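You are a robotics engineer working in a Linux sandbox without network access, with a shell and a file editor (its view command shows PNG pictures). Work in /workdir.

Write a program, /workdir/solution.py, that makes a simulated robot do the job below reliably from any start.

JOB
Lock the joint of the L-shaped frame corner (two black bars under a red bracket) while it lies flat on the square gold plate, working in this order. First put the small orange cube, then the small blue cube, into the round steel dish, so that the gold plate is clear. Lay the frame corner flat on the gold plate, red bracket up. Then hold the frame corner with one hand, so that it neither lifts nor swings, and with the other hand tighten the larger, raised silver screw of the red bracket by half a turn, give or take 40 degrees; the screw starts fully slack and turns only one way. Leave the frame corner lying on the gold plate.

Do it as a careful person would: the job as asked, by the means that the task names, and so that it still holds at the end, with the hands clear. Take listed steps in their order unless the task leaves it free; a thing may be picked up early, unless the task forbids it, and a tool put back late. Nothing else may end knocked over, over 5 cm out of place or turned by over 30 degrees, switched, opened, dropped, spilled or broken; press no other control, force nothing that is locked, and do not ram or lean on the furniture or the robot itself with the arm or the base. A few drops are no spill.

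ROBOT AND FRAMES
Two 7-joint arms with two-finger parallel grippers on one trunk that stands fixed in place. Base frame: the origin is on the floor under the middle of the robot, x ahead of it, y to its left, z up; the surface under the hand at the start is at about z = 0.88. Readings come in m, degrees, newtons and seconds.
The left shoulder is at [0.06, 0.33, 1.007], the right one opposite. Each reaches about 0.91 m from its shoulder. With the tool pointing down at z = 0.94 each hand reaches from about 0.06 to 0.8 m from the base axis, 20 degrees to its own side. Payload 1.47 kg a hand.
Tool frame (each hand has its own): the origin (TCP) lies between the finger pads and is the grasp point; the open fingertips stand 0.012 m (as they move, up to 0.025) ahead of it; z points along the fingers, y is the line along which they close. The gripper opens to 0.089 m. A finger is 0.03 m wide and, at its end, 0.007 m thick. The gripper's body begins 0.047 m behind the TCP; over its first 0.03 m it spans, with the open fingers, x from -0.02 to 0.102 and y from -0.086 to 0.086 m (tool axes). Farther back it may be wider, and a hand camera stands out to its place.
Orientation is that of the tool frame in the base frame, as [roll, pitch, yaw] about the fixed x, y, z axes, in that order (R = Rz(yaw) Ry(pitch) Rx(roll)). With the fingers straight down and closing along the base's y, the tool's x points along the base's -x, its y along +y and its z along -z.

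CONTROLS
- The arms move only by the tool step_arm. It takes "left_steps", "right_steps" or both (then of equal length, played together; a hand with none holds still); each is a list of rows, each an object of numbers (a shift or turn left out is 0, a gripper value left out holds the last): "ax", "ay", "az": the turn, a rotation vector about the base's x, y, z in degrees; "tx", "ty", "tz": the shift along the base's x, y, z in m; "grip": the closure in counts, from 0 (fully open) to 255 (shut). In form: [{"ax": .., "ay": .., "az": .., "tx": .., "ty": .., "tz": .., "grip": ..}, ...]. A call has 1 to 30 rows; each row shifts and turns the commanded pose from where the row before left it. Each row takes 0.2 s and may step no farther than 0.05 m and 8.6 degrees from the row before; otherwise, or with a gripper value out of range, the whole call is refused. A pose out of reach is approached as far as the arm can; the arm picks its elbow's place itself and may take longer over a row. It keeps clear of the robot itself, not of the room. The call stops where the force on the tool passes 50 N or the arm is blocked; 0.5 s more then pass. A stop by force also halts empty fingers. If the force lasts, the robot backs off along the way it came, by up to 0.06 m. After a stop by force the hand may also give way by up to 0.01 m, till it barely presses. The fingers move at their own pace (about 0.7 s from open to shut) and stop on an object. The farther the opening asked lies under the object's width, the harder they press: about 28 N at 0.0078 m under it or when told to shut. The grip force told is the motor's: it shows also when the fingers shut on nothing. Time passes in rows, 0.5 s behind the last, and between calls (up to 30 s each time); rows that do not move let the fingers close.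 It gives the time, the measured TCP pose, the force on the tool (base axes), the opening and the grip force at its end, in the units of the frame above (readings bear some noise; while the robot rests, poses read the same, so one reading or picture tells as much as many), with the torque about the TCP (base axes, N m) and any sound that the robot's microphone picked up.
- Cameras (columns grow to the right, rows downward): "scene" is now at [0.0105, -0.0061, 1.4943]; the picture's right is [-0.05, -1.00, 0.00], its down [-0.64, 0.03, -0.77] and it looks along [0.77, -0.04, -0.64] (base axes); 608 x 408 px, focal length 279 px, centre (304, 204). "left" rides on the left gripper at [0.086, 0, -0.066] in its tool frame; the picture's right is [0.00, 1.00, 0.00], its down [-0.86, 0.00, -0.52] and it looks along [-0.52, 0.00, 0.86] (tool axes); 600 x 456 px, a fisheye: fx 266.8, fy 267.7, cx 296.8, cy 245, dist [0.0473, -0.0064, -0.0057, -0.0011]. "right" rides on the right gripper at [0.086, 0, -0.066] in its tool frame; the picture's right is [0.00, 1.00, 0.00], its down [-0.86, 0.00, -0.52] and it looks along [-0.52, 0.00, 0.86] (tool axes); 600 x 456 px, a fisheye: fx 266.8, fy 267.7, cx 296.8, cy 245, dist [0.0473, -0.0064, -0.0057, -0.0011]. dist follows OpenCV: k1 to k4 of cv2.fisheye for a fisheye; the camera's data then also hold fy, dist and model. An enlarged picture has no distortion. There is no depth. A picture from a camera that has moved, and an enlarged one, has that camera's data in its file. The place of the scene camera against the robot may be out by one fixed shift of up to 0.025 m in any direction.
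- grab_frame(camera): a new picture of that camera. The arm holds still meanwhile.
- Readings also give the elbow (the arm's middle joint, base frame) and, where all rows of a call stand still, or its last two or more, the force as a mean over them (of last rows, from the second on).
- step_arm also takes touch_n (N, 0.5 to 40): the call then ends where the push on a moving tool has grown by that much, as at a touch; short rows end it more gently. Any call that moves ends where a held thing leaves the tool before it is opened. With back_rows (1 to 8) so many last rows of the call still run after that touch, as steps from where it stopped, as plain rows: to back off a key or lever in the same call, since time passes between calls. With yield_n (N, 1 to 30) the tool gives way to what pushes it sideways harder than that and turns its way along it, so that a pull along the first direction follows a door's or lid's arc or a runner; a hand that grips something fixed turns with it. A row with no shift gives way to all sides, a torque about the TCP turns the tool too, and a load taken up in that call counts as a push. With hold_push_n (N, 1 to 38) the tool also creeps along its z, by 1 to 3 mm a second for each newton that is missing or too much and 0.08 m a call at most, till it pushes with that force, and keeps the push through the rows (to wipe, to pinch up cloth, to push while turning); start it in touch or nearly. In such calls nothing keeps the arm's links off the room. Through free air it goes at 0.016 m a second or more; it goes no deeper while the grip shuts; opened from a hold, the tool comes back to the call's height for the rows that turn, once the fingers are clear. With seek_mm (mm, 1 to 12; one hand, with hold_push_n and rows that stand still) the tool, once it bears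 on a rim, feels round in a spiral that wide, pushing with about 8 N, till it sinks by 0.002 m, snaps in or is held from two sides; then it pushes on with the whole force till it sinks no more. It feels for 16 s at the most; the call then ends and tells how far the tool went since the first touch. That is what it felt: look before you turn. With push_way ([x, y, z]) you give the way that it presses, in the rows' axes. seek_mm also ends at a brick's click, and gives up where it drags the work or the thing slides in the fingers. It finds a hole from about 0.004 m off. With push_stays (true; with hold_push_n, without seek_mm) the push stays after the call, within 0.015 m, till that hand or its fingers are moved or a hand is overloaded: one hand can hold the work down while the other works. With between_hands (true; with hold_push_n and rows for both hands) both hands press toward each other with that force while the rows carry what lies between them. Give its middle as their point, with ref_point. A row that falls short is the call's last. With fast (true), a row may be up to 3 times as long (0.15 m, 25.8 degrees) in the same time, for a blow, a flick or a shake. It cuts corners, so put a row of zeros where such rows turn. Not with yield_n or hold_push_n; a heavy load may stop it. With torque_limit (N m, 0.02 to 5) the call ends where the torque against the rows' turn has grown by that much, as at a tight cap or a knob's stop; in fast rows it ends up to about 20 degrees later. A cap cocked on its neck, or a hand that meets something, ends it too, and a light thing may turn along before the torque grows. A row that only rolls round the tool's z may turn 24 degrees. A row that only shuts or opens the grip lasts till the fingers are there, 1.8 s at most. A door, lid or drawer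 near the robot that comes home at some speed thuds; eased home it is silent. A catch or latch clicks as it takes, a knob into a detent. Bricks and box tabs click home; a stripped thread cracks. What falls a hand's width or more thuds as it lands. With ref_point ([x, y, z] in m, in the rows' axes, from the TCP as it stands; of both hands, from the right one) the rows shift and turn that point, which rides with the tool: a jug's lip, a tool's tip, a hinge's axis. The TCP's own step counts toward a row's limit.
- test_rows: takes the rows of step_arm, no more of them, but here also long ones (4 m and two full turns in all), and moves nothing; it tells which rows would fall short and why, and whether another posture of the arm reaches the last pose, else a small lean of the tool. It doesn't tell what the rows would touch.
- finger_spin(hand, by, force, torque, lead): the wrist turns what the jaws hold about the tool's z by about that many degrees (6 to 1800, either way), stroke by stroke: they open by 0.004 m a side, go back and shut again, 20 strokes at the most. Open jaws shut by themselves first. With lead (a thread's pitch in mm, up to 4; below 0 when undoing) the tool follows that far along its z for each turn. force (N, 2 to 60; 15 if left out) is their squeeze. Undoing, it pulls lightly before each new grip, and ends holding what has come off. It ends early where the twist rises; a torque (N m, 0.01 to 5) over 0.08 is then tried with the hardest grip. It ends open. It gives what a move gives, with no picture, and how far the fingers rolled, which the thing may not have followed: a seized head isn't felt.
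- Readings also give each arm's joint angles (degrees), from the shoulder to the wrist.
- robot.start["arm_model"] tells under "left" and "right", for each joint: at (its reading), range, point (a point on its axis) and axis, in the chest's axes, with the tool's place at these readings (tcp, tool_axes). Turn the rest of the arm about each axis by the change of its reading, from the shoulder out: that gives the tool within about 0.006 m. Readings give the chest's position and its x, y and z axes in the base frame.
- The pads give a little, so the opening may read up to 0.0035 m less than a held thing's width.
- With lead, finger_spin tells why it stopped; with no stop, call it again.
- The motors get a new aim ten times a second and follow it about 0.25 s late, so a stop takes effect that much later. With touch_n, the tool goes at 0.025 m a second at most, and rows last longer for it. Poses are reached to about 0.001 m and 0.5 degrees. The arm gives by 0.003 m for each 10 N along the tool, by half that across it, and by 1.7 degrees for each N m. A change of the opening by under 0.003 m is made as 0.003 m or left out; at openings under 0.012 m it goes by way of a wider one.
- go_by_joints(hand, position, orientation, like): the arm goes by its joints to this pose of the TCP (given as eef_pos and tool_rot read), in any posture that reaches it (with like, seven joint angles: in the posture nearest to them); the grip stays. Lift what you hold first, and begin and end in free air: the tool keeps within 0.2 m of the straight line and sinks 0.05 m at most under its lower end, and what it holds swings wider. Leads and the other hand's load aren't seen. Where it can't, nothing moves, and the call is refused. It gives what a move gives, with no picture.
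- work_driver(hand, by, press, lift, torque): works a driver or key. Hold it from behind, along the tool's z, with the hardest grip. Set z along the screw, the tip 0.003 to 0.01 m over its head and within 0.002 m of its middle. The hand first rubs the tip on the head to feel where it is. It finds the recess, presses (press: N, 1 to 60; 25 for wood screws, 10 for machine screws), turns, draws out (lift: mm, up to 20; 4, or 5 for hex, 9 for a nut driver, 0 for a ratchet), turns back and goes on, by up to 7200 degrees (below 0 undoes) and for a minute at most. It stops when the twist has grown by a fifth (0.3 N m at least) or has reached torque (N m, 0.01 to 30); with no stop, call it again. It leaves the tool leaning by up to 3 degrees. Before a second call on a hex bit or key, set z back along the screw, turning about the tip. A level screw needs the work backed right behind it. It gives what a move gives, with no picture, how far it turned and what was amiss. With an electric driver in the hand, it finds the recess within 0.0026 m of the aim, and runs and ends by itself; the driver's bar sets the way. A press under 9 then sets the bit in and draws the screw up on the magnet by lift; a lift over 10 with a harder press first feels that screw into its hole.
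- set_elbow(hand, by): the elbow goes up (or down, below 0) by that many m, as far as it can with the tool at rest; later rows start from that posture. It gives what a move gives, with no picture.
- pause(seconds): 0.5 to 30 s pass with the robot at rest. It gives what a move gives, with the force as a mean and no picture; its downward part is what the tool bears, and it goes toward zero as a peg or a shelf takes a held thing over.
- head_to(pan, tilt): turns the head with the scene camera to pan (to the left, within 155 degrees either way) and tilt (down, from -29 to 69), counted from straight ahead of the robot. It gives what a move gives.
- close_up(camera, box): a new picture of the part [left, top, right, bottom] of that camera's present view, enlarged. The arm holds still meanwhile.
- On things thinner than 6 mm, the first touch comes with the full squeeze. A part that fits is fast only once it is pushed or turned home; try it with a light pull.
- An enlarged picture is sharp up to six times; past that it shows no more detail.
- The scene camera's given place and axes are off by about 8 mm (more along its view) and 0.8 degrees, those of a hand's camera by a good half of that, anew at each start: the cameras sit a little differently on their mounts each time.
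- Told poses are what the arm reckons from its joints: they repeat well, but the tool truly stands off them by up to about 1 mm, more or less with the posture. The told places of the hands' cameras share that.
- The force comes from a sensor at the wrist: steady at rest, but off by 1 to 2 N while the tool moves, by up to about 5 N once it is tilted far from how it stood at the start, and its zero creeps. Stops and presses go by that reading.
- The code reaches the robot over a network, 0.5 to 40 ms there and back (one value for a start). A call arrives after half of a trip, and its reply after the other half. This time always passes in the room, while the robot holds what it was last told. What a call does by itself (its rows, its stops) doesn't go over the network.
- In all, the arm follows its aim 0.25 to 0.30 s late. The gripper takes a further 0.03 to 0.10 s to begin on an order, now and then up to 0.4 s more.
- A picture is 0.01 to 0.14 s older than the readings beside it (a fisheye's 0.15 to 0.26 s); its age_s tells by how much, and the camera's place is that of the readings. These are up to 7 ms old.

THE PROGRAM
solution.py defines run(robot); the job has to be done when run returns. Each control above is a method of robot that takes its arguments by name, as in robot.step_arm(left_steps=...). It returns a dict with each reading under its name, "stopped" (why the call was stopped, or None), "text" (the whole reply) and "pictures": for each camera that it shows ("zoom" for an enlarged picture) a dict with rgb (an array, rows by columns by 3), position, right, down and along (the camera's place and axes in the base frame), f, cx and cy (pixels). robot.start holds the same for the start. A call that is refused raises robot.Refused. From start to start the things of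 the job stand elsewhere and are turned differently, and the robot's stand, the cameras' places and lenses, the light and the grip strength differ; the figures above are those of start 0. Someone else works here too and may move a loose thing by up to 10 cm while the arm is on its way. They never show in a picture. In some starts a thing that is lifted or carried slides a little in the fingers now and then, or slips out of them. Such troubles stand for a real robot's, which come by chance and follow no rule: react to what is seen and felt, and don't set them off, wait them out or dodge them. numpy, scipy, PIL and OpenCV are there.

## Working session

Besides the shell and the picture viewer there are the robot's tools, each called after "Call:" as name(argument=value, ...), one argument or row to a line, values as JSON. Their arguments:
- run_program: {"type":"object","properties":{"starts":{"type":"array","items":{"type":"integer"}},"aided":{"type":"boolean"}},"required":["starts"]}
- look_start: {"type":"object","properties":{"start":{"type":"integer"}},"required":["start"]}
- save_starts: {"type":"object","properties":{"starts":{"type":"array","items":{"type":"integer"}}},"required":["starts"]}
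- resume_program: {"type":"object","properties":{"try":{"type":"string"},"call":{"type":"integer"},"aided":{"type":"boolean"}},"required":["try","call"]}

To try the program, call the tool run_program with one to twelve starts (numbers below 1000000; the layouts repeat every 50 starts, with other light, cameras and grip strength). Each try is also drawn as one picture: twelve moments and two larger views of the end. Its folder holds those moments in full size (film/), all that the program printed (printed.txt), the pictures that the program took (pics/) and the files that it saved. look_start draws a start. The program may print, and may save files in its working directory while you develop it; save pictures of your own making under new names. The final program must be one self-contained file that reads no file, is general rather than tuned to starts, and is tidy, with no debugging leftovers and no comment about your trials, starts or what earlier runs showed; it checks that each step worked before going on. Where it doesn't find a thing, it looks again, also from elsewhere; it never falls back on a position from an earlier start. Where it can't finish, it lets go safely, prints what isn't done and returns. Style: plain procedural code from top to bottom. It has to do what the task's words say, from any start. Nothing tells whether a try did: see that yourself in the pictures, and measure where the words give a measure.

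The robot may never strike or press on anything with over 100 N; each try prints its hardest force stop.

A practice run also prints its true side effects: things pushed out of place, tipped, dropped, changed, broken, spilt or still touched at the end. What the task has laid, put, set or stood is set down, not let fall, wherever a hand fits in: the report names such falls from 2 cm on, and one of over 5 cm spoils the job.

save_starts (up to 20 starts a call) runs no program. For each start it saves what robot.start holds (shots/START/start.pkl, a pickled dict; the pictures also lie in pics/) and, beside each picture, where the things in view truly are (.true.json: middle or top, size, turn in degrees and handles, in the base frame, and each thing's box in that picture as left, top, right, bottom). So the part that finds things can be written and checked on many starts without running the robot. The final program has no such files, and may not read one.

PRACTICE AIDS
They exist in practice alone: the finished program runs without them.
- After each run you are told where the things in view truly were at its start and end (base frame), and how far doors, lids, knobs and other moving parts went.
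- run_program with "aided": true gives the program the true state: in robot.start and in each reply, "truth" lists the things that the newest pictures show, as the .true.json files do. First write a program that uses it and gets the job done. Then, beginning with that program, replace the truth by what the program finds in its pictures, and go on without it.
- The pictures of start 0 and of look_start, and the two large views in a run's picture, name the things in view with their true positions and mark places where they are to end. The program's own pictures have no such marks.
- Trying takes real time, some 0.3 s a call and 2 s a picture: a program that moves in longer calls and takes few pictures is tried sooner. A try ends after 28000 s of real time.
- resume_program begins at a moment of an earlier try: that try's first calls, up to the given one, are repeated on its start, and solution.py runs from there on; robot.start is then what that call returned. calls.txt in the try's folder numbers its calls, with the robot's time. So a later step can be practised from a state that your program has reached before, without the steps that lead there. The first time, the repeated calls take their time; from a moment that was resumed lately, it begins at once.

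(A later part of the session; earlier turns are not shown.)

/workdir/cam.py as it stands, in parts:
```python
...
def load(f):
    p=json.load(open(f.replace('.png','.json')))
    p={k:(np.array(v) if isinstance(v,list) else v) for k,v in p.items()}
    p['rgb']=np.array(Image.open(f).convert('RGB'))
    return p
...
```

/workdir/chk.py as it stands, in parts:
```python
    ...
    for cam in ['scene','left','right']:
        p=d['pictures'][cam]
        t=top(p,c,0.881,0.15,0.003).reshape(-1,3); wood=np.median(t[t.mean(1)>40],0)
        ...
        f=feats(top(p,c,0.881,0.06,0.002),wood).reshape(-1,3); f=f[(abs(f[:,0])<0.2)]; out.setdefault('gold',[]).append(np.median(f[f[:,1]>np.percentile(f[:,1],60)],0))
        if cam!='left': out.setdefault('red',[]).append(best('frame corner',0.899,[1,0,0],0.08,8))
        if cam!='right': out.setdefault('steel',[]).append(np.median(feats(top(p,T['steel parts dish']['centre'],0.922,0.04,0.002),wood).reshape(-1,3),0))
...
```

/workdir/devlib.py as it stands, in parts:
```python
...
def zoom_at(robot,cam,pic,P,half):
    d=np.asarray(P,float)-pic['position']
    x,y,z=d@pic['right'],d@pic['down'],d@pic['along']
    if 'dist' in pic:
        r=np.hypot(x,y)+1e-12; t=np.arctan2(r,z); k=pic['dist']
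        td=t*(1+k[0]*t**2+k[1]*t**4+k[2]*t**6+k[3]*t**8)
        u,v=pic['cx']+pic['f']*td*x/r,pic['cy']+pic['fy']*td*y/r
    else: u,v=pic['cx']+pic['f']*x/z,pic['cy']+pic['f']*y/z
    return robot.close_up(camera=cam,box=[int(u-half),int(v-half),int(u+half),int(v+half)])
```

```bash
cd /workdir; cat > main.py <<'E'
"""Clear the gold plate, lay the frame corner on it and tighten the raised screw by half a turn.

Lengths are in m and angles in degrees, all in the base frame.
A thing's place is [x, y, yaw]. The frame corner's origin is its outer corner; its x runs along
the long bar and its y along the short one.
A hand's pose is a position, a heading (where its camera side points) and a lean (how far its
body tips toward the camera side).
"""
from types import SimpleNamespace

import cv2
import numpy as np
from scipy.ndimage import map_coordinates
from scipy.optimize import least_squares, minimize
from scipy.spatial.transform import Rotation

# The bench and the things
TABLE = 0.88
WORK_MIDDLE, WORK_REACH = np.array([0.5, 0.0]), np.array([0.34, 0.5])
PLATE_SIDE, PLATE_THICK = 0.121, 0.001
CUBE_SIDE = 0.02
DISH_RADIUS, DISH_FLOOR, DISH_RIM = 0.074, 0.0135, 0.042
BAR_SIDE, BRACKET_TOP = 0.015, 0.019
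FRAME_MIDDLE, FRAME_RADIUS = (0.06, 0.039), 0.072
CARRY_SPOT, HOLD_SPOT, SCREW_SPOT = (0.073, 0.0075), (0.104, 0.0075), (0.038, 0.0075)
SCREW_RADIUS, SCREW_TOP, HEX_RADIUS = 0.00425, 0.025, 0.0023
HALF_TURN = 180

SQUARE = np.array([(-0.5, -0.5), (0.5, -0.5), (0.5, 0.5), (-0.5, 0.5)])
CIRCLE = np.array([(np.cos(a), np.sin(a)) for a in np.radians(range(0, 360, 10))])
BRACKET = np.array([(0, 0), (0.05, 0), (0.05, 0.015), (0.015, 0.05), (0, 0.05)])
BARS = [SQUARE * (0.07, 0.015) + (0.085, 0.0075), SQUARE * (0.015, 0.028) + (0.0075, 0.064)]

ORANGE, BLUE, DISH, PLATE, FRAME = 'orange cube', 'blue cube', 'steel dish', 'gold plate', 'frame corner'
# For each thing: the outline of its coloured top face, that face's height, how far the colour
# runs down the sides, the yaws to try, and the outlines of its black parts.
SHAPES = {
    ORANGE: (SQUARE * CUBE_SIDE, CUBE_SIDE, CUBE_SIDE, range(0, 90, 30), []),
    BLUE: (SQUARE * CUBE_SIDE, CUBE_SIDE, CUBE_SIDE, range(0, 90, 30), []),
    DISH: (CIRCLE * DISH_RADIUS, DISH_RIM, 0, [0], []),
    PLATE: (SQUARE * PLATE_SIDE, PLATE_THICK, 0, range(0, 90, 6), []),
    FRAME: (BRACKET, BRACKET_TOP, 0.004, range(0, 360, 6), BARS),
}

# The robot
HOLDER, TURNER = 'left', 'right'
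SIDE = {'left': 1, 'right': -1}
FULL_OPEN, FINGER_REACH, FINGER_WIDTH = 0.0888, 0.0255, 0.03
TIP_CLEARANCE = 0.0025
TRAVEL_Z = TABLE + 0.13
MOUNT_SPREAD = np.array([0.004, 0.004, 0.004, 0.008, 0.008, 0.008])
TRIES = 6


class Stuck(Exception):
    """The job cannot go on."""


# ---------------------------------------------------------------- geometry

def wrap(angle, period=360):
    return (angle + period / 2) % period - period / 2


def unit(angle):
    return np.array([np.cos(np.radians(angle)), np.sin(np.radians(angle))])


def bearing(way):
    return np.degrees(np.arctan2(way[1], way[0]))


def distance(a, b):
    return np.hypot(a[0] - b[0], a[1] - b[1])


def placed(points, place):
    """Where points of a thing's own frame lie when the thing is at this place."""
    return np.asarray(points) @ np.array([unit(place[2]), unit(place[2] + 90)]) + place[:2]


def at_height(points, z):
    points = np.asarray(points)[..., :2]
    return np.concatenate([points, np.full(points.shape[:-1] + (1,), z)], axis=-1)


def middle(name, place):
    return placed(FRAME_MIDDLE, place) if name == FRAME else place[:2]


def shoulder(hand):
    return np.array([0.06, 0.33 * SIDE[hand]])


def nearer_hand(point):
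    return 'left' if point[1] > 0 else 'right'


def tool_rotation(heading, lean):
    return Rotation.from_euler('xyz', [180, lean, heading], degrees=True)


def pinch_position(point, floor, heading, lean):
    """The TCP's position with the fingertips at this point, their lower edge just over the floor."""
    height = floor + TIP_CLEARANCE + FINGER_WIDTH / 2 * abs(np.sin(np.radians(lean)))
    return at_height(point, height) - tool_rotation(heading, lean).apply([0, 0, FINGER_REACH])


def in_dish(rig, point):
    return DISH in rig.at and distance(point, rig.at[DISH]) < DISH_RADIUS - 0.008


def floor_under(rig, name):
    """The height of what the thing stood on when it was last seen."""
    if name in (DISH, PLATE) or name not in rig.at:
        return TABLE
    point = middle(name, rig.at[name])
    if name != FRAME and in_dish(rig, point):
        return TABLE + DISH_FLOOR
    if PLATE in rig.at and distance(point, rig.at[PLATE]) < PLATE_SIDE:
        return TABLE + PLATE_THICK
    return TABLE


# ---------------------------------------------------------------- pictures

def mounted(picture, mount):
    """The camera's position and axes, with the told ones corrected by a small shift and turn."""
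    axes = np.array([picture['right'], picture['down'], picture['along']])
    return picture['position'] + mount[:3] @ axes, Rotation.from_rotvec(mount[3:]).as_matrix() @ axes


def take_picture(rig, camera, box=None):
    rig.now.update(rig.robot.pause(seconds=0.5))
    if box is None:
        picture = dict(rig.robot.grab_frame(camera=camera)['pictures'][camera])
    else:
        picture = dict(rig.robot.close_up(camera=camera, box=box)['pictures']['zoom'])
    picture['eye'], picture['axes'] = mounted(picture, rig.mount.get(camera, np.zeros(6)))
    return picture


def project(picture, points):
    """Columns and rows of points. Those behind the camera or the gripper's body fall outside."""
    x, y, z = np.moveaxis((points - picture['eye']) @ picture['axes'].T, -1, 0)
    hidden = z < 0.01
    if picture.get('model') == 'fisheye':
        radius = np.hypot(x, y) + 1e-9
        angle = np.arctan2(radius, z)
        scale = angle * np.polyval([*picture['dist'][::-1], 1], angle ** 2) / radius
        hidden |= (angle > 1.05) | (y > 0.6 * z)
    else:
        scale = 1 / np.maximum(z, 0.01)
    columns = picture['cx'] + picture['f'] * scale * x
    rows = picture['cy'] + picture.get('fy', picture['f']) * scale * y
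    return np.where(hidden, -9.0, columns), rows


def sample(picture, layer, points):
    """The values of a one-channel image at points of the room; 0 where they are out of view."""
    columns, rows = project(picture, points)
    return map_coordinates(layer, [rows, columns], order=1)


def grid(centre, reach, step, z):
    """Points on a level plane round a centre; x runs down the rows and y along the columns."""
    xs, ys = (c + np.arange(-r, r, step) for c, r in zip(centre[:2], np.broadcast_to(reach, 2)))
    return at_height(np.stack(np.meshgrid(xs, ys, indexing='ij'), axis=-1), z)


def ramp(value, low, high):
    return np.clip((value - low) / (high - low), 0, 1)


def colour_layers(picture, name, near):
    """How much each pixel has the thing's colour, and how black it is, judged against the wood."""
    logs = np.log(cv2.GaussianBlur(picture['rgb'].astype(np.float32), (0, 0), 0.7) + 10)
    points = grid(near, 0.2, 0.005, TABLE)
    wood = np.stack([sample(picture, logs[..., k], points).ravel() for k in range(3)], axis=-1)
    wood = wood[wood[:, 1] > np.percentile(wood[:, 1], 95) - 0.6]
    logs = logs - np.median(wood, axis=0)
    red, yellow = logs[..., 0] - logs[..., 1], logs[..., 1] - logs[..., 2]
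    black = ramp(logs.max(axis=-1), -0.8, -1.3)
    if name == ORANGE:
        colour = np.minimum(ramp(red, 0.15, 0.5), ramp(yellow, 0.1, 0.5))
    elif name == BLUE:
        colour = np.minimum(ramp(red, -0.2, -0.5), ramp(yellow, -0.25, -0.65))
    elif name == FRAME:
        colour = np.minimum(ramp(red, 0.2, 0.9), ramp(yellow, 0.3, 0.1))
    elif name == PLATE:
        colour = np.minimum(ramp(yellow, 0.04, 0.24), ramp(red, 0.4, 0.25))
    else:
        colour = np.minimum(ramp(red + yellow, -0.03, -0.2), 1 - black)
    return colour, black


def stencil(polygons, yaw, step, border):
    """A kernel that gives the mean over the polygons less the mean over a border round them."""
    half = int((max(np.hypot(*polygon.T).max() for polygon in polygons) + border) / step) + 1
    inside = np.zeros((2 * half + 1, 2 * half + 1), np.uint8)
    for polygon in polygons:
        corners = placed(polygon, [0, 0, yaw])[:, ::-1] / step + half
        cv2.fillConvexPoly(inside, np.round(corners).astype(np.int32), 1)
    around = cv2.dilate(inside, np.ones((3, 3), np.uint8), iterations=int(border / step)) - inside
    return (inside / inside.sum() - around / around.sum()).astype(np.float32)


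def edge_contrast(picture, layer, polygon, z, gap):
    """The mean of the layer just inside a convex, anticlockwise outline less that just outside."""
    sides = np.roll(polygon, -1, axis=0) - polygon
    lengths = np.hypot(*sides.T) + 1e-9
    outward = sides[:, ::-1] * (1, -1) / lengths[:, None]
    shares = np.linspace(0.1, 0.9, 4 + 60 // len(polygon))
    points = polygon + shares[:, None, None] * sides
    inside, outside = sample(picture, layer, at_height([points - gap * outward, points + gap * outward], z))
    return np.average((inside - outside).mean(axis=0), weights=lengths)


def silhouette(picture, name, place, top):
    """The outline of a thing's coloured faces as the camera sees it, drawn at the top face's height."""
    outline, _, depth, _, _ = SHAPES[name]
    upper, eye = placed(outline, place), picture['eye']
    lower = eye[:2] + (upper - eye[:2]) * (eye[2] - top) / (eye[2] - top + depth)
    corners = np.vstack([upper, lower])
    return corners[cv2.convexHull(corners.astype(np.float32), returnPoints=False).ravel()]


def climb(score, start, steps):
    """The nearest maximum of a score, and its value there."""
    simplex = np.vstack([np.zeros(len(steps)), np.eye(len(steps))])
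    result = minimize(lambda v: -score(start + v * steps), simplex[0], method='Nelder-Mead',
                      options={'initial_simplex': simplex, 'xatol': 0.02, 'fatol': 1e-3})
    return start + result.x * steps, -result.fun


def find(picture, name, near, reach, floor):
    """The thing's place within reach of a point, by its colour and outline; None if it is not seen."""
    outline, height, _, yaws, bars = SHAPES[name]
    top, step = floor + height, 0.002
    colour, black = colour_layers(picture, name, near)
    points = grid(near, reach, step, top)
    colour_map, black_map = sample(picture, colour, points), sample(picture, black, points)
    guesses = []
    for yaw in yaws:
        match = cv2.filter2D(colour_map, -1, stencil([outline], yaw, step, 0.016))
        if bars:
            match = 0.7 * match + 0.3 * cv2.filter2D(black_map, -1, stencil(bars, yaw, step, 0.008))
        peak = np.unravel_index(np.argmax(match), match.shape)
        guesses.append((match[peak], np.array([*points[peak][:2], yaw])))
    guesses.sort(key=lambda guess: -guess[0])
    fits = []
    for _, place in guesses[:3]:
        for gap in (0.004, 0.0015):
            place, contrast = climb(
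                lambda p: edge_contrast(picture, colour, silhouette(picture, name, p, top), top, gap),
                place, np.array([gap, gap, 2000 * gap]))
        fits.append((contrast, place))
    contrast, place = max(fits, key=lambda fit: fit[0])
    find.last = guesses[0][0], contrast, place
    return place if guesses[0][0] > 0.3 and contrast > 0.2 else None
E
cat > tv.py <<'E'
import pickle, json, time, sys
import numpy as np
from main import *
import main
NAMES={ORANGE:'orange test cube',BLUE:'blue test cube',DISH:'steel parts dish',PLATE:'gold build plate',FRAME:'frame corner'}
res={}
for s in range(20):
    d=pickle.load(open(f'shots/{s}/start.pkl','rb'))
    for cam in ['scene','left','right']:
        T={t['name']:t for t in json.load(open(f'shots/{s}/pics/000_{cam}.true.json'))['things'] if 'centre' in t}
        p=dict(d['pictures'][cam]); p['eye'],p['axes']=mounted(p,np.zeros(6))
        for n,tn in NAMES.items():
            t0=time.time()
            find(p,n,WORK_MIDDLE,WORK_REACH,TABLE); m,c,pl=find.last
            t=T.get(tn)
            e=distance(middle(n,pl),t['centre']) if t else np.nan
            ey=wrap(pl[2]-t['yaw'],360 if n==FRAME else 90) if t and n!=DISH else 0
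            res.setdefault((n,cam),[]).append((s,m,c,e*1000,ey,time.time()-t0))
np.set_printoptions(precision=2,suppress=True,linewidth=220)
for k,v in sorted(res.items()):
    v=np.array(v); ok=v[:,3]<(55 if k[1]=='scene' else 25)
    print(k,'n ok',ok.sum(),'match',np.percentile(v[ok,1],[0,50]),'contr',np.percentile(v[ok,2],[0,50]),'err',np.percentile(v[ok,3],[50,100]),'yaw',np.abs(v[ok,4]).max().round(1),'t',v[:,5].mean().round(2))
    if (~ok).any(): print('    bad',[tuple(np.round(r[:4],2).tolist()) for r in v[~ok]])
E
python3 tv.py
```

```text
('blue cube', 'left') n ok 20 match [0.61 0.71] contr [0.27 0.34] err [ 5.03 10.04] yaw 22.2 t 0.13
('blue cube', 'right') n ok 20 match [0.58 0.77] contr [0.23 0.28] err [ 6.57 11.98] yaw 39.8 t 0.13
('blue cube', 'scene') n ok 20 match [0.58 0.66] contr [0.17 0.23] err [20.37 39.79] yaw 20.3 t 0.11
('frame corner', 'left') n ok 20 match [0.67 0.74] contr [0.37 0.52] err [ 6.59 14.53] yaw 4.9 t 0.96
('frame corner', 'right') n ok 20 match [0.59 0.74] contr [0.48 0.59] err [ 3.  12.3] yaw 1.5 t 0.96
('frame corner', 'scene') n ok 20 match [0.59 0.75] contr [0.27 0.38] err [16.33 38.99] yaw 4.9 t 0.96
('gold plate', 'left') n ok 20 match [0.52 0.61] contr [0.39 0.66] err [4.6 8.6] yaw 0.7 t 0.22
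('gold plate', 'right') n ok 20 match [0.36 0.53] contr [0.3  0.49] err [ 3.93 10.91] yaw 0.8 t 0.21
('gold plate', 'scene') n ok 20 match [0.41 0.5 ] contr [0.26 0.39] err [21.86 40.51] yaw 2.0 t 0.21
('orange cube', 'left') n ok 20 match [0.82 0.84] contr [0.41 0.5 ] err [5.99 9.07] yaw 6.9 t 0.12
('orange cube', 'right') n ok 20 match [0.74 0.83] contr [0.41 0.5 ] err [4.57 9.17] yaw 23.8 t 0.13
('orange cube', 'scene') n ok 20 match [0.66 0.72] contr [0.26 0.36] err [25.07 41.91] yaw 10.0 t 0.11
('steel dish', 'left') n ok 20 match [0.62 0.77] contr [0.19 0.29] err [ 3.94 11.83] yaw 0.0 t 0.07
('steel dish', 'right') n ok 11 match [0.54 0.67] contr [0.17 0.22] err [ 4.45 11.53] yaw 0.0 t 0.07
    bad [(0.0, 0.51, 0.06, 452.31), (1.0, 0.76, 0.16, 589.43), (2.0, 0.73, 0.22, 543.51), (4.0, 0.64, 0.14, 541.26), (6.0, 0.63, 0.08, 296.26), (9.0, 0.43, 0.14, 463.83), (12.0, 0.43, 0.11, 461.36), (17.0, 0.51, 0.07, 399.2), (19.0, 0.74, 0.18, 531.98)]
('steel dish', 'scene') n ok 19 match [0.62 0.73] contr [0.13 0.2 ] err [26.33 45.48] yaw 0.0 t 0.06
    bad [(0.0, 0.6, 0.13, 61.65)]
```

```bash
cd /workdir; ls; cat main.py
```

```text
cam.py
chk.py
devlib.py
exp.py
main.py
mont.py
pics
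runs
shots
solution.py
start0
summ.py
tv.py
"""Clear the gold plate, lay the frame corner on it and tighten the raised screw by half a turn.

Lengths are in m and angles in degrees, all in the base frame.
A thing's place is [x, y, yaw]. The frame corner's origin is its outer corner; its x runs along
the long bar and its y along the short one.
A hand's pose is a position, a heading (where its camera side points) and a lean (how far its
body tips toward the camera side).
"""
from types import SimpleNamespace

import cv2
import numpy as np
from scipy.ndimage import map_coordinates
from scipy.optimize import least_squares, minimize
from scipy.spatial.transform import Rotation

# The bench and the things
TABLE = 0.88
WORK_MIDDLE, WORK_REACH = np.array([0.5, 0.0]), np.array([0.34, 0.5])
PLATE_SIDE, PLATE_THICK = 0.121, 0.001
CUBE_SIDE = 0.02
DISH_RADIUS, DISH_FLOOR, DISH_RIM = 0.074, 0.0135, 0.042
BAR_SIDE, BRACKET_TOP = 0.015, 0.019
FRAME_MIDDLE, FRAME_RADIUS = (0.06, 0.039), 0.072
CARRY_SPOT, HOLD_SPOT, SCREW_SPOT = (0.073, 0.0075), (0.104, 0.0075), (0.038, 0.0075)
SCREW_RADIUS, SCREW_TOP, HEX_RADIUS = 0.00425, 0.025, 0.0023
HALF_TURN = 180

SQUARE = np.array([(-0.5, -0.5), (0.5, -0.5), (0.5, 0.5), (-0.5, 0.5)])
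CIRCLE = np.array([(np.cos(a), np.sin(a)) for a in np.radians(range(0, 360, 10))])
BRACKET = np.array([(0, 0), (0.05, 0), (0.05, 0.015), (0.015, 0.05), (0, 0.05)])
BARS = [SQUARE * (0.07, 0.015) + (0.085, 0.0075), SQUARE * (0.015, 0.028) + (0.0075, 0.064)]

ORANGE, BLUE, DISH, PLATE, FRAME = 'orange cube', 'blue cube', 'steel dish', 'gold plate', 'frame corner'
# For each thing: the outline of its coloured top face, that face's height, how far the colour
# runs down the sides, the yaws to try, and the outlines of its black parts.
SHAPES = {
    ORANGE: (SQUARE * CUBE_SIDE, CUBE_SIDE, CUBE_SIDE, range(0, 90, 30), []),
    BLUE: (SQUARE * CUBE_SIDE, CUBE_SIDE, CUBE_SIDE, range(0, 90, 30), []),
    DISH: (CIRCLE * DISH_RADIUS, DISH_RIM, 0, [0], []),
    PLATE: (SQUARE * PLATE_SIDE, PLATE_THICK, 0, range(0, 90, 6), []),
    FRAME: (BRACKET, BRACKET_TOP, 0.004, range(0, 360, 6), BARS),
}

# The robot
HOLDER, TURNER = 'left', 'right'
SIDE = {'left': 1, 'right': -1}
FULL_OPEN, FINGER_REACH, FINGER_WIDTH = 0.0888, 0.0255, 0.03
TIP_CLEARANCE = 0.0025
TRAVEL_Z = TABLE + 0.13
MOUNT_SPREAD = np.array([0.004, 0.004, 0.004, 0.008, 0.008, 0.008])
TRIES = 6


class Stuck(Exception):
    """The job cannot go on."""


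# ---------------------------------------------------------------- geometry

def wrap(angle, period=360):
    return (angle + period / 2) % period - period / 2


def unit(angle):
    return np.array([np.cos(np.radians(angle)), np.sin(np.radians(angle))])


def bearing(way):
    return np.degrees(np.arctan2(way[1], way[0]))


def distance(a, b):
    return np.hypot(a[0] - b[0], a[1] - b[1])


def placed(points, place):
    """Where points of a thing's own frame lie when the thing is at this place."""
    return np.asarray(points) @ np.array([unit(place[2]), unit(place[2] + 90)]) + place[:2]


def at_height(points, z):
    points = np.asarray(points)[..., :2]
    return np.concatenate([points, np.full(points.shape[:-1] + (1,), z)], axis=-1)


def middle(name, place):
    return placed(FRAME_MIDDLE, place) if name == FRAME else place[:2]


def shoulder(hand):
    return np.array([0.06, 0.33 * SIDE[hand]])


def nearer_hand(point):
    return 'left' if point[1] > 0 else 'right'


def tool_rotation(heading, lean):
    return Rotation.from_euler('xyz', [180, lean, heading], degrees=True)


def pinch_position(point, floor, heading, lean):
    """The TCP's position with the fingertips at this point, their lower edge just over the floor."""
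    height = floor + TIP_CLEARANCE + FINGER_WIDTH / 2 * abs(np.sin(np.radians(lean)))
    return at_height(point, height) - tool_rotation(heading, lean).apply([0, 0, FINGER_REACH])


def in_dish(rig, point):
    return DISH in rig.at and distance(point, rig.at[DISH]) < DISH_RADIUS - 0.008


def floor_under(rig, name):
    """The height of what the thing stood on when it was last seen."""
    if name in (DISH, PLATE) or name not in rig.at:
        return TABLE
    point = middle(name, rig.at[name])
    if name != FRAME and in_dish(rig, point):
        return TABLE + DISH_FLOOR
    if PLATE in rig.at and distance(point, rig.at[PLATE]) < PLATE_SIDE:
        return TABLE + PLATE_THICK
    return TABLE


# ---------------------------------------------------------------- pictures

def mounted(picture, mount):
    """The camera's position and axes, with the told ones corrected by a small shift and turn."""
    axes = np.array([picture['right'], picture['down'], picture['along']])
    return picture['position'] + mount[:3] @ axes, Rotation.from_rotvec(mount[3:]).as_matrix() @ axes


def take_picture(rig, camera, box=None):
    rig.now.update(rig.robot.pause(seconds=0.5))
    if box is None:
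        picture = dict(rig.robot.grab_frame(camera=camera)['pictures'][camera])
    else:
        picture = dict(rig.robot.close_up(camera=camera, box=box)['pictures']['zoom'])
    picture['eye'], picture['axes'] = mounted(picture, rig.mount.get(camera, np.zeros(6)))
    return picture


def project(picture, points):
    """Columns and rows of points. Those behind the camera or the gripper's body fall outside."""
    x, y, z = np.moveaxis((points - picture['eye']) @ picture['axes'].T, -1, 0)
    hidden = z < 0.01
    if picture.get('model') == 'fisheye':
        radius = np.hypot(x, y) + 1e-9
        angle = np.arctan2(radius, z)
        scale = angle * np.polyval([*picture['dist'][::-1], 1], angle ** 2) / radius
        hidden |= (angle > 1.05) | (y > 0.6 * z)
    else:
        scale = 1 / np.maximum(z, 0.01)
    columns = picture['cx'] + picture['f'] * scale * x
    rows = picture['cy'] + picture.get('fy', picture['f']) * scale * y
    return np.where(hidden, -9.0, columns), rows


def sample(picture, layer, points):
    """The values of a one-channel image at points of the room; 0 where they are out of view."""
    columns, rows = project(picture, points)
    return map_coordinates(layer, [rows, columns], order=1)


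def grid(centre, reach, step, z):
    """Points on a level plane round a centre; x runs down the rows and y along the columns."""
    xs, ys = (c + np.arange(-r, r, step) for c, r in zip(centre[:2], np.broadcast_to(reach, 2)))
    return at_height(np.stack(np.meshgrid(xs, ys, indexing='ij'), axis=-1), z)


def ramp(value, low, high):
    return np.clip((value - low) / (high - low), 0, 1)


def colour_layers(picture, name, near):
    """How much each pixel has the thing's colour, and how black it is, judged against the wood."""
    logs = np.log(cv2.GaussianBlur(picture['rgb'].astype(np.float32), (0, 0), 0.7) + 10)
    points = grid(near, 0.2, 0.005, TABLE)
    wood = np.stack([sample(picture, logs[..., k], points).ravel() for k in range(3)], axis=-1)
    wood = wood[wood[:, 1] > np.percentile(wood[:, 1], 95) - 0.6]
    logs = logs - np.median(wood, axis=0)
    red, yellow = logs[..., 0] - logs[..., 1], logs[..., 1] - logs[..., 2]
    black = ramp(logs.max(axis=-1), -0.8, -1.3)
    if name == ORANGE:
        colour = np.minimum(ramp(red, 0.15, 0.5), ramp(yellow, 0.1, 0.5))
    elif name == BLUE:
        colour = np.minimum(ramp(red, -0.2, -0.5), ramp(yellow, -0.25, -0.65))
    elif name == FRAME:
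        colour = np.minimum(ramp(red, 0.2, 0.9), ramp(yellow, 0.3, 0.1))
    elif name == PLATE:
        colour = np.minimum(ramp(yellow, 0.04, 0.24), ramp(red, 0.4, 0.25))
    else:
        colour = np.minimum(ramp(red + yellow, -0.03, -0.2), 1 - black)
    return colour, black


def stencil(polygons, yaw, step, border):
    """A kernel that gives the mean over the polygons less the mean over a border round them."""
    half = int((max(np.hypot(*polygon.T).max() for polygon in polygons) + border) / step) + 1
    inside = np.zeros((2 * half + 1, 2 * half + 1), np.uint8)
    for polygon in polygons:
        corners = placed(polygon, [0, 0, yaw])[:, ::-1] / step + half
        cv2.fillConvexPoly(inside, np.round(corners).astype(np.int32), 1)
    around = cv2.dilate(inside, np.ones((3, 3), np.uint8), iterations=int(border / step)) - inside
    return (inside / inside.sum() - around / around.sum()).astype(np.float32)


def edge_contrast(picture, layer, polygon, z, gap):
    """The mean of the layer just inside a convex, anticlockwise outline less that just outside."""
    sides = np.roll(polygon, -1, axis=0) - polygon
    lengths = np.hypot(*sides.T) + 1e-9
    outward = sides[:, ::-1] * (1, -1) / lengths[:, None]
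    shares = np.linspace(0.1, 0.9, 4 + 60 // len(polygon))
    points = polygon + shares[:, None, None] * sides
    inside, outside = sample(picture, layer, at_height([points - gap * outward, points + gap * outward], z))
    return np.average((inside - outside).mean(axis=0), weights=lengths)


def silhouette(picture, name, place, top):
    """The outline of a thing's coloured faces as the camera sees it, drawn at the top face's height."""
    outline, _, depth, _, _ = SHAPES[name]
    upper, eye = placed(outline, place), picture['eye']
    lower = eye[:2] + (upper - eye[:2]) * (eye[2] - top) / (eye[2] - top + depth)
    corners = np.vstack([upper, lower])
    return corners[cv2.convexHull(corners.astype(np.float32), returnPoints=False).ravel()]


def climb(score, start, steps):
    """The nearest maximum of a score, and its value there."""
    simplex = np.vstack([np.zeros(len(steps)), np.eye(len(steps))])
    result = minimize(lambda v: -score(start + v * steps), simplex[0], method='Nelder-Mead',
                      options={'initial_simplex': simplex, 'xatol': 0.02, 'fatol': 1e-3})
    return start + result.x * steps, -result.fun


def find(picture, name, near, reach, floor):
    """The thing's place within reach of a point, by its colour and outline; None if it is not seen."""
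    outline, height, _, yaws, bars = SHAPES[name]
    top, step = floor + height, 0.002
    colour, black = colour_layers(picture, name, near)
    points = grid(near, reach, step, top)
    colour_map, black_map = sample(picture, colour, points), sample(picture, black, points)
    guesses = []
    for yaw in yaws:
        match = cv2.filter2D(colour_map, -1, stencil([outline], yaw, step, 0.016))
        if bars:
            match = 0.7 * match + 0.3 * cv2.filter2D(black_map, -1, stencil(bars, yaw, step, 0.008))
        peak = np.unravel_index(np.argmax(match), match.shape)
        guesses.append((match[peak], np.array([*points[peak][:2], yaw])))
    guesses.sort(key=lambda guess: -guess[0])
    fits = []
    for _, place in guesses[:3]:
        for gap in (0.004, 0.0015):
            place, contrast = climb(
                lambda p: edge_contrast(picture, colour, silhouette(picture, name, p, top), top, gap),
                place, np.array([gap, gap, 2000 * gap]))
        fits.append((contrast, place))
    contrast, place = max(fits, key=lambda fit: fit[0])
    find.last = guesses[0][0], contrast, place
    return place if guesses[0][0] > 0.3 and contrast > 0.2 else None
```

```bash
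cd /workdir; cat devlib.py; echo ------; cat exp.py; echo ------; cat tv.py; echo -----; cat cam.py; cat mont.py; ls runs; nproc
```

```text
import numpy as np, json, pickle
from scipy.spatial.transform import Rotation as Rot
from PIL import Image
S={}; AIM={}
TABLE=0.88
def upd(r):
    S.update(r); return r
def unit(a):
    return np.array([np.cos(np.radians(a)),np.sin(np.radians(a)),0.])
def wrap(a,period=360): return (a+period/2)%period-period/2
def pose(h):
    return np.array(S[h+'_eef_pos']), Rot.from_euler('xyz',S[h+'_tool_rot'],degrees=True)
def tool_rot(heading,lean=0):
    return Rot.from_euler('xyz',[180,lean,heading],degrees=True)
def init(robot):
    upd(robot.start)
    for h in ('left','right'):
        p,R=pose(h); AIM[h]=dict(p=p,R=R,heading=180.,lean=0.)
def tip(w): return float(np.interp(w,[0,0.01,0.023,0.033,0.047,0.068,0.089],[0.0244,0.0252,0.0255,0.0248,0.0235,0.0194,0.0124]))
def counts(w): return int(round(np.clip(255*(1-w/0.0888),0,255)))
def rows_to(h,p=None,heading=None,lean=None,width=None,step=0.035,turn=8,n=None):
    a=AIM[h]
    p=a['p'] if p is None else np.array(p,float)
    heading=a['heading'] if heading is None else heading
    lean=a['lean'] if lean is None else lean
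    d=p-a['p']
    n=n or int(max(1,np.ceil(np.linalg.norm(d)/step),np.ceil((np.hypot(heading-a['heading'],lean-a['lean'])+0.5)/turn)))
    rows=[];R=a['R']
    for k in range(1,n+1):
        Rn=tool_rot(a['heading']+(heading-a['heading'])*k/n,a['lean']+(lean-a['lean'])*k/n)
        row=dict(zip(('tx','ty','tz','ax','ay','az'),map(float,np.r_[d/n,(Rn*R.inv()).as_rotvec(degrees=True)])))
        if width is not None: row['grip']=counts(width)
        rows.append(row); R=Rn
    return rows,dict(p=p,R=R,heading=heading,lean=lean)
def move(robot,h,p=None,heading=None,lean=None,width=None,step=0.035,turn=8,**kw):
    rows,new=rows_to(h,p,heading,lean,width,step,turn)
    for i in range(0,len(rows),30):
        r=upd(robot.step_arm(**{h+'_steps':rows[i:i+30]},**kw))
        if r['stopped']: break
    p,R=pose(h)
    if r['stopped'] or np.linalg.norm(p-new['p'])>0.004:
        if 'touch_n' not in kw: print('SHORT',h,new['p'],new['heading'],new['lean'],p,r['text'][:600])
        e=R.as_euler('xyz',degrees=True)
        new=dict(p=p,R=R,heading=new['heading']+wrap(e[2]-new['heading']),lean=e[1])
    AIM[h]=new
    return r
def grip(robot,h,w):
    return upd(robot.step_arm(**{h+'_steps':[dict(grip=counts(w))]}))
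def brief(tag,h):
    print(tag,h,S['time_s'],S[h+'_eef_pos'],S[h+'_tool_rot'],'F',S[h+'_wrist_force'],'T',S[h+'_torque'],'w',S[h+'_gripper_width'],S[h+'_grasp_force'],'j',S[h+'_joint angles'],'stop:',(S['stopped'] or '')[:90])
def truth(r):
    return {t['name']:t for t in r['truth'] if 'centre' in t}
def zoom_at(robot,cam,pic,P,half):
    d=np.asarray(P,float)-pic['position']
    x,y,z=d@pic['right'],d@pic['down'],d@pic['along']
    if 'dist' in pic:
        r=np.hypot(x,y)+1e-12; t=np.arctan2(r,z); k=pic['dist']
        td=t*(1+k[0]*t**2+k[1]*t**4+k[2]*t**6+k[3]*t**8)
        u,v=pic['cx']+pic['f']*td*x/r,pic['cy']+pic['fy']*td*y/r
    else: u,v=pic['cx']+pic['f']*x/z,pic['cy']+pic['f']*y/z
    return robot.close_up(camera=cam,box=[int(u-half),int(v-half),int(u+half),int(v+half)])
------
def see(robot,cam): return truth(robot.grab_frame(camera=cam))
def run(robot):
    init(robot)
    AIM['right'].update(heading=0); AIM['left'].update(lean=35)
    h='right'
    r=robot.grab_frame(camera=h); T=truth(r)
    s=np.array(T['frame corner screw']['centre']); print(s)
    def shot():
        r=robot.grab_frame(camera=h); T=truth(r)
        zoom_at(robot,h,r['pictures'][h],s+[0,0,0.003],50)
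        print(T.get('frame corner'),T.get('frame corner screw'))
    for hd in [0,45,-45]:
        move(robot,h,[s[0],s[1],0.945],heading=hd,width=0.03); brief('hover',h); shot()
    move(robot,h,[s[0],s[1],0.935],heading=45,width=0.018)
    move(robot,h,[s[0],s[1],0.92],step=0.002,touch_n=2); brief('touch',h); brief('','left')
    z=S[h+'_eef_pos'][2]+0.001
    move(robot,h,[s[0],s[1],z]); shot()
    for k in range(2):
        grip(robot,h,0); brief('grip',h); brief('','left'); shot()
        for hd in [0,-45]:
            move(robot,h,heading=hd,turn=6); brief('turn',h); brief('','left'); shot()
        grip(robot,h,0.018); brief('open',h); shot()
        move(robot,h,heading=45); brief('back',h); shot()
    r=robot.grab_frame(camera='scene'); zoom_at(robot,'scene',r['pictures']['scene'],s+[0,0,0.05],70)
    move(robot,h,[s[0],s[1],0.96],heading=0)
    move(robot,h,[s[0]-0.0,s[1],0.96],heading=0); shot()
------
import pickle, json, time, sys
import numpy as np
from main import *
import main
NAMES={ORANGE:'orange test cube',BLUE:'blue test cube',DISH:'steel parts dish',PLATE:'gold build plate',FRAME:'frame corner'}
res={}
for s in range(20):
    d=pickle.load(open(f'shots/{s}/start.pkl','rb'))
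    for cam in ['scene','left','right']:
        T={t['name']:t for t in json.load(open(f'shots/{s}/pics/000_{cam}.true.json'))['things'] if 'centre' in t}
        p=dict(d['pictures'][cam]); p['eye'],p['axes']=mounted(p,np.zeros(6))
        for n,tn in NAMES.items():
            t0=time.time()
            find(p,n,WORK_MIDDLE,WORK_REACH,TABLE); m,c,pl=find.last
            t=T.get(tn)
            e=distance(middle(n,pl),t['centre']) if t else np.nan
            ey=wrap(pl[2]-t['yaw'],360 if n==FRAME else 90) if t and n!=DISH else 0
            res.setdefault((n,cam),[]).append((s,m,c,e*1000,ey,time.time()-t0))
np.set_printoptions(precision=2,suppress=True,linewidth=220)
for k,v in sorted(res.items()):
    v=np.array(v); ok=v[:,3]<(55 if k[1]=='scene' else 25)
    print(k,'n ok',ok.sum(),'match',np.percentile(v[ok,1],[0,50]),'contr',np.percentile(v[ok,2],[0,50]),'err',np.percentile(v[ok,3],[50,100]),'yaw',np.abs(v[ok,4]).max().round(1),'t',v[:,5].mean().round(2))
    if (~ok).any(): print('    bad',[tuple(np.round(r[:4],2).tolist()) for r in v[~ok]])
-----
import numpy as np, cv2, json
from PIL import Image
def load(f):
    p=json.load(open(f.replace('.png','.json')))
    p={k:(np.array(v) if isinstance(v,list) else v) for k,v in p.items()}
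    p['rgb']=np.array(Image.open(f).convert('RGB'))
    return p
def project(p,P):
    d=np.asarray(P,float)-p['position']
    x,y,z=d@p['right'],d@p['down'],d@p['along']
    if p.get('model')=='fisheye':
        r=np.hypot(x,y)+1e-12; t=np.arctan2(r,z); k=p['dist']
        td=t*(1+k[0]*t**2+k[1]*t**4+k[2]*t**6+k[3]*t**8)
        return np.stack([p['cx']+p['f']*td*x/r,p['cy']+p['fy']*td*y/r],-1)
    return np.stack([p['cx']+p['f']*x/z,p['cy']+p.get('fy',p['f'])*y/z],-1)
def top(p,c,z,half,res):
    n=int(2*half/res)
    g=(np.arange(n)-(n-1)/2)*res
    X,Y=np.meshgrid(c[0]-g,c[1]-g,indexing='ij')
    uv=project(p,np.stack([X,Y,np.full_like(X,z)],-1)).astype(np.float32)
    return cv2.remap(p['rgb'],uv[...,0],uv[...,1],cv2.INTER_CUBIC)
import sys
from PIL import Image
out=sys.argv[1]; cols=int(sys.argv[2]); fs=sys.argv[3:]
ims=[Image.open(f).convert('RGB') for f in fs]
w=max(i.width for i in ims); h=max(i.height for i in ims)
rows=(len(ims)+cols-1)//cols
W=Image.new('RGB',(w*cols,h*rows))
for k,i in enumerate(ims): W.paste(i,((k%cols)*w,(k//cols)*h))
W.save(out)
002_start0
003_start0
004_start0
005_start0
005_start1
005_start4
006_start0
007_start0
2
```

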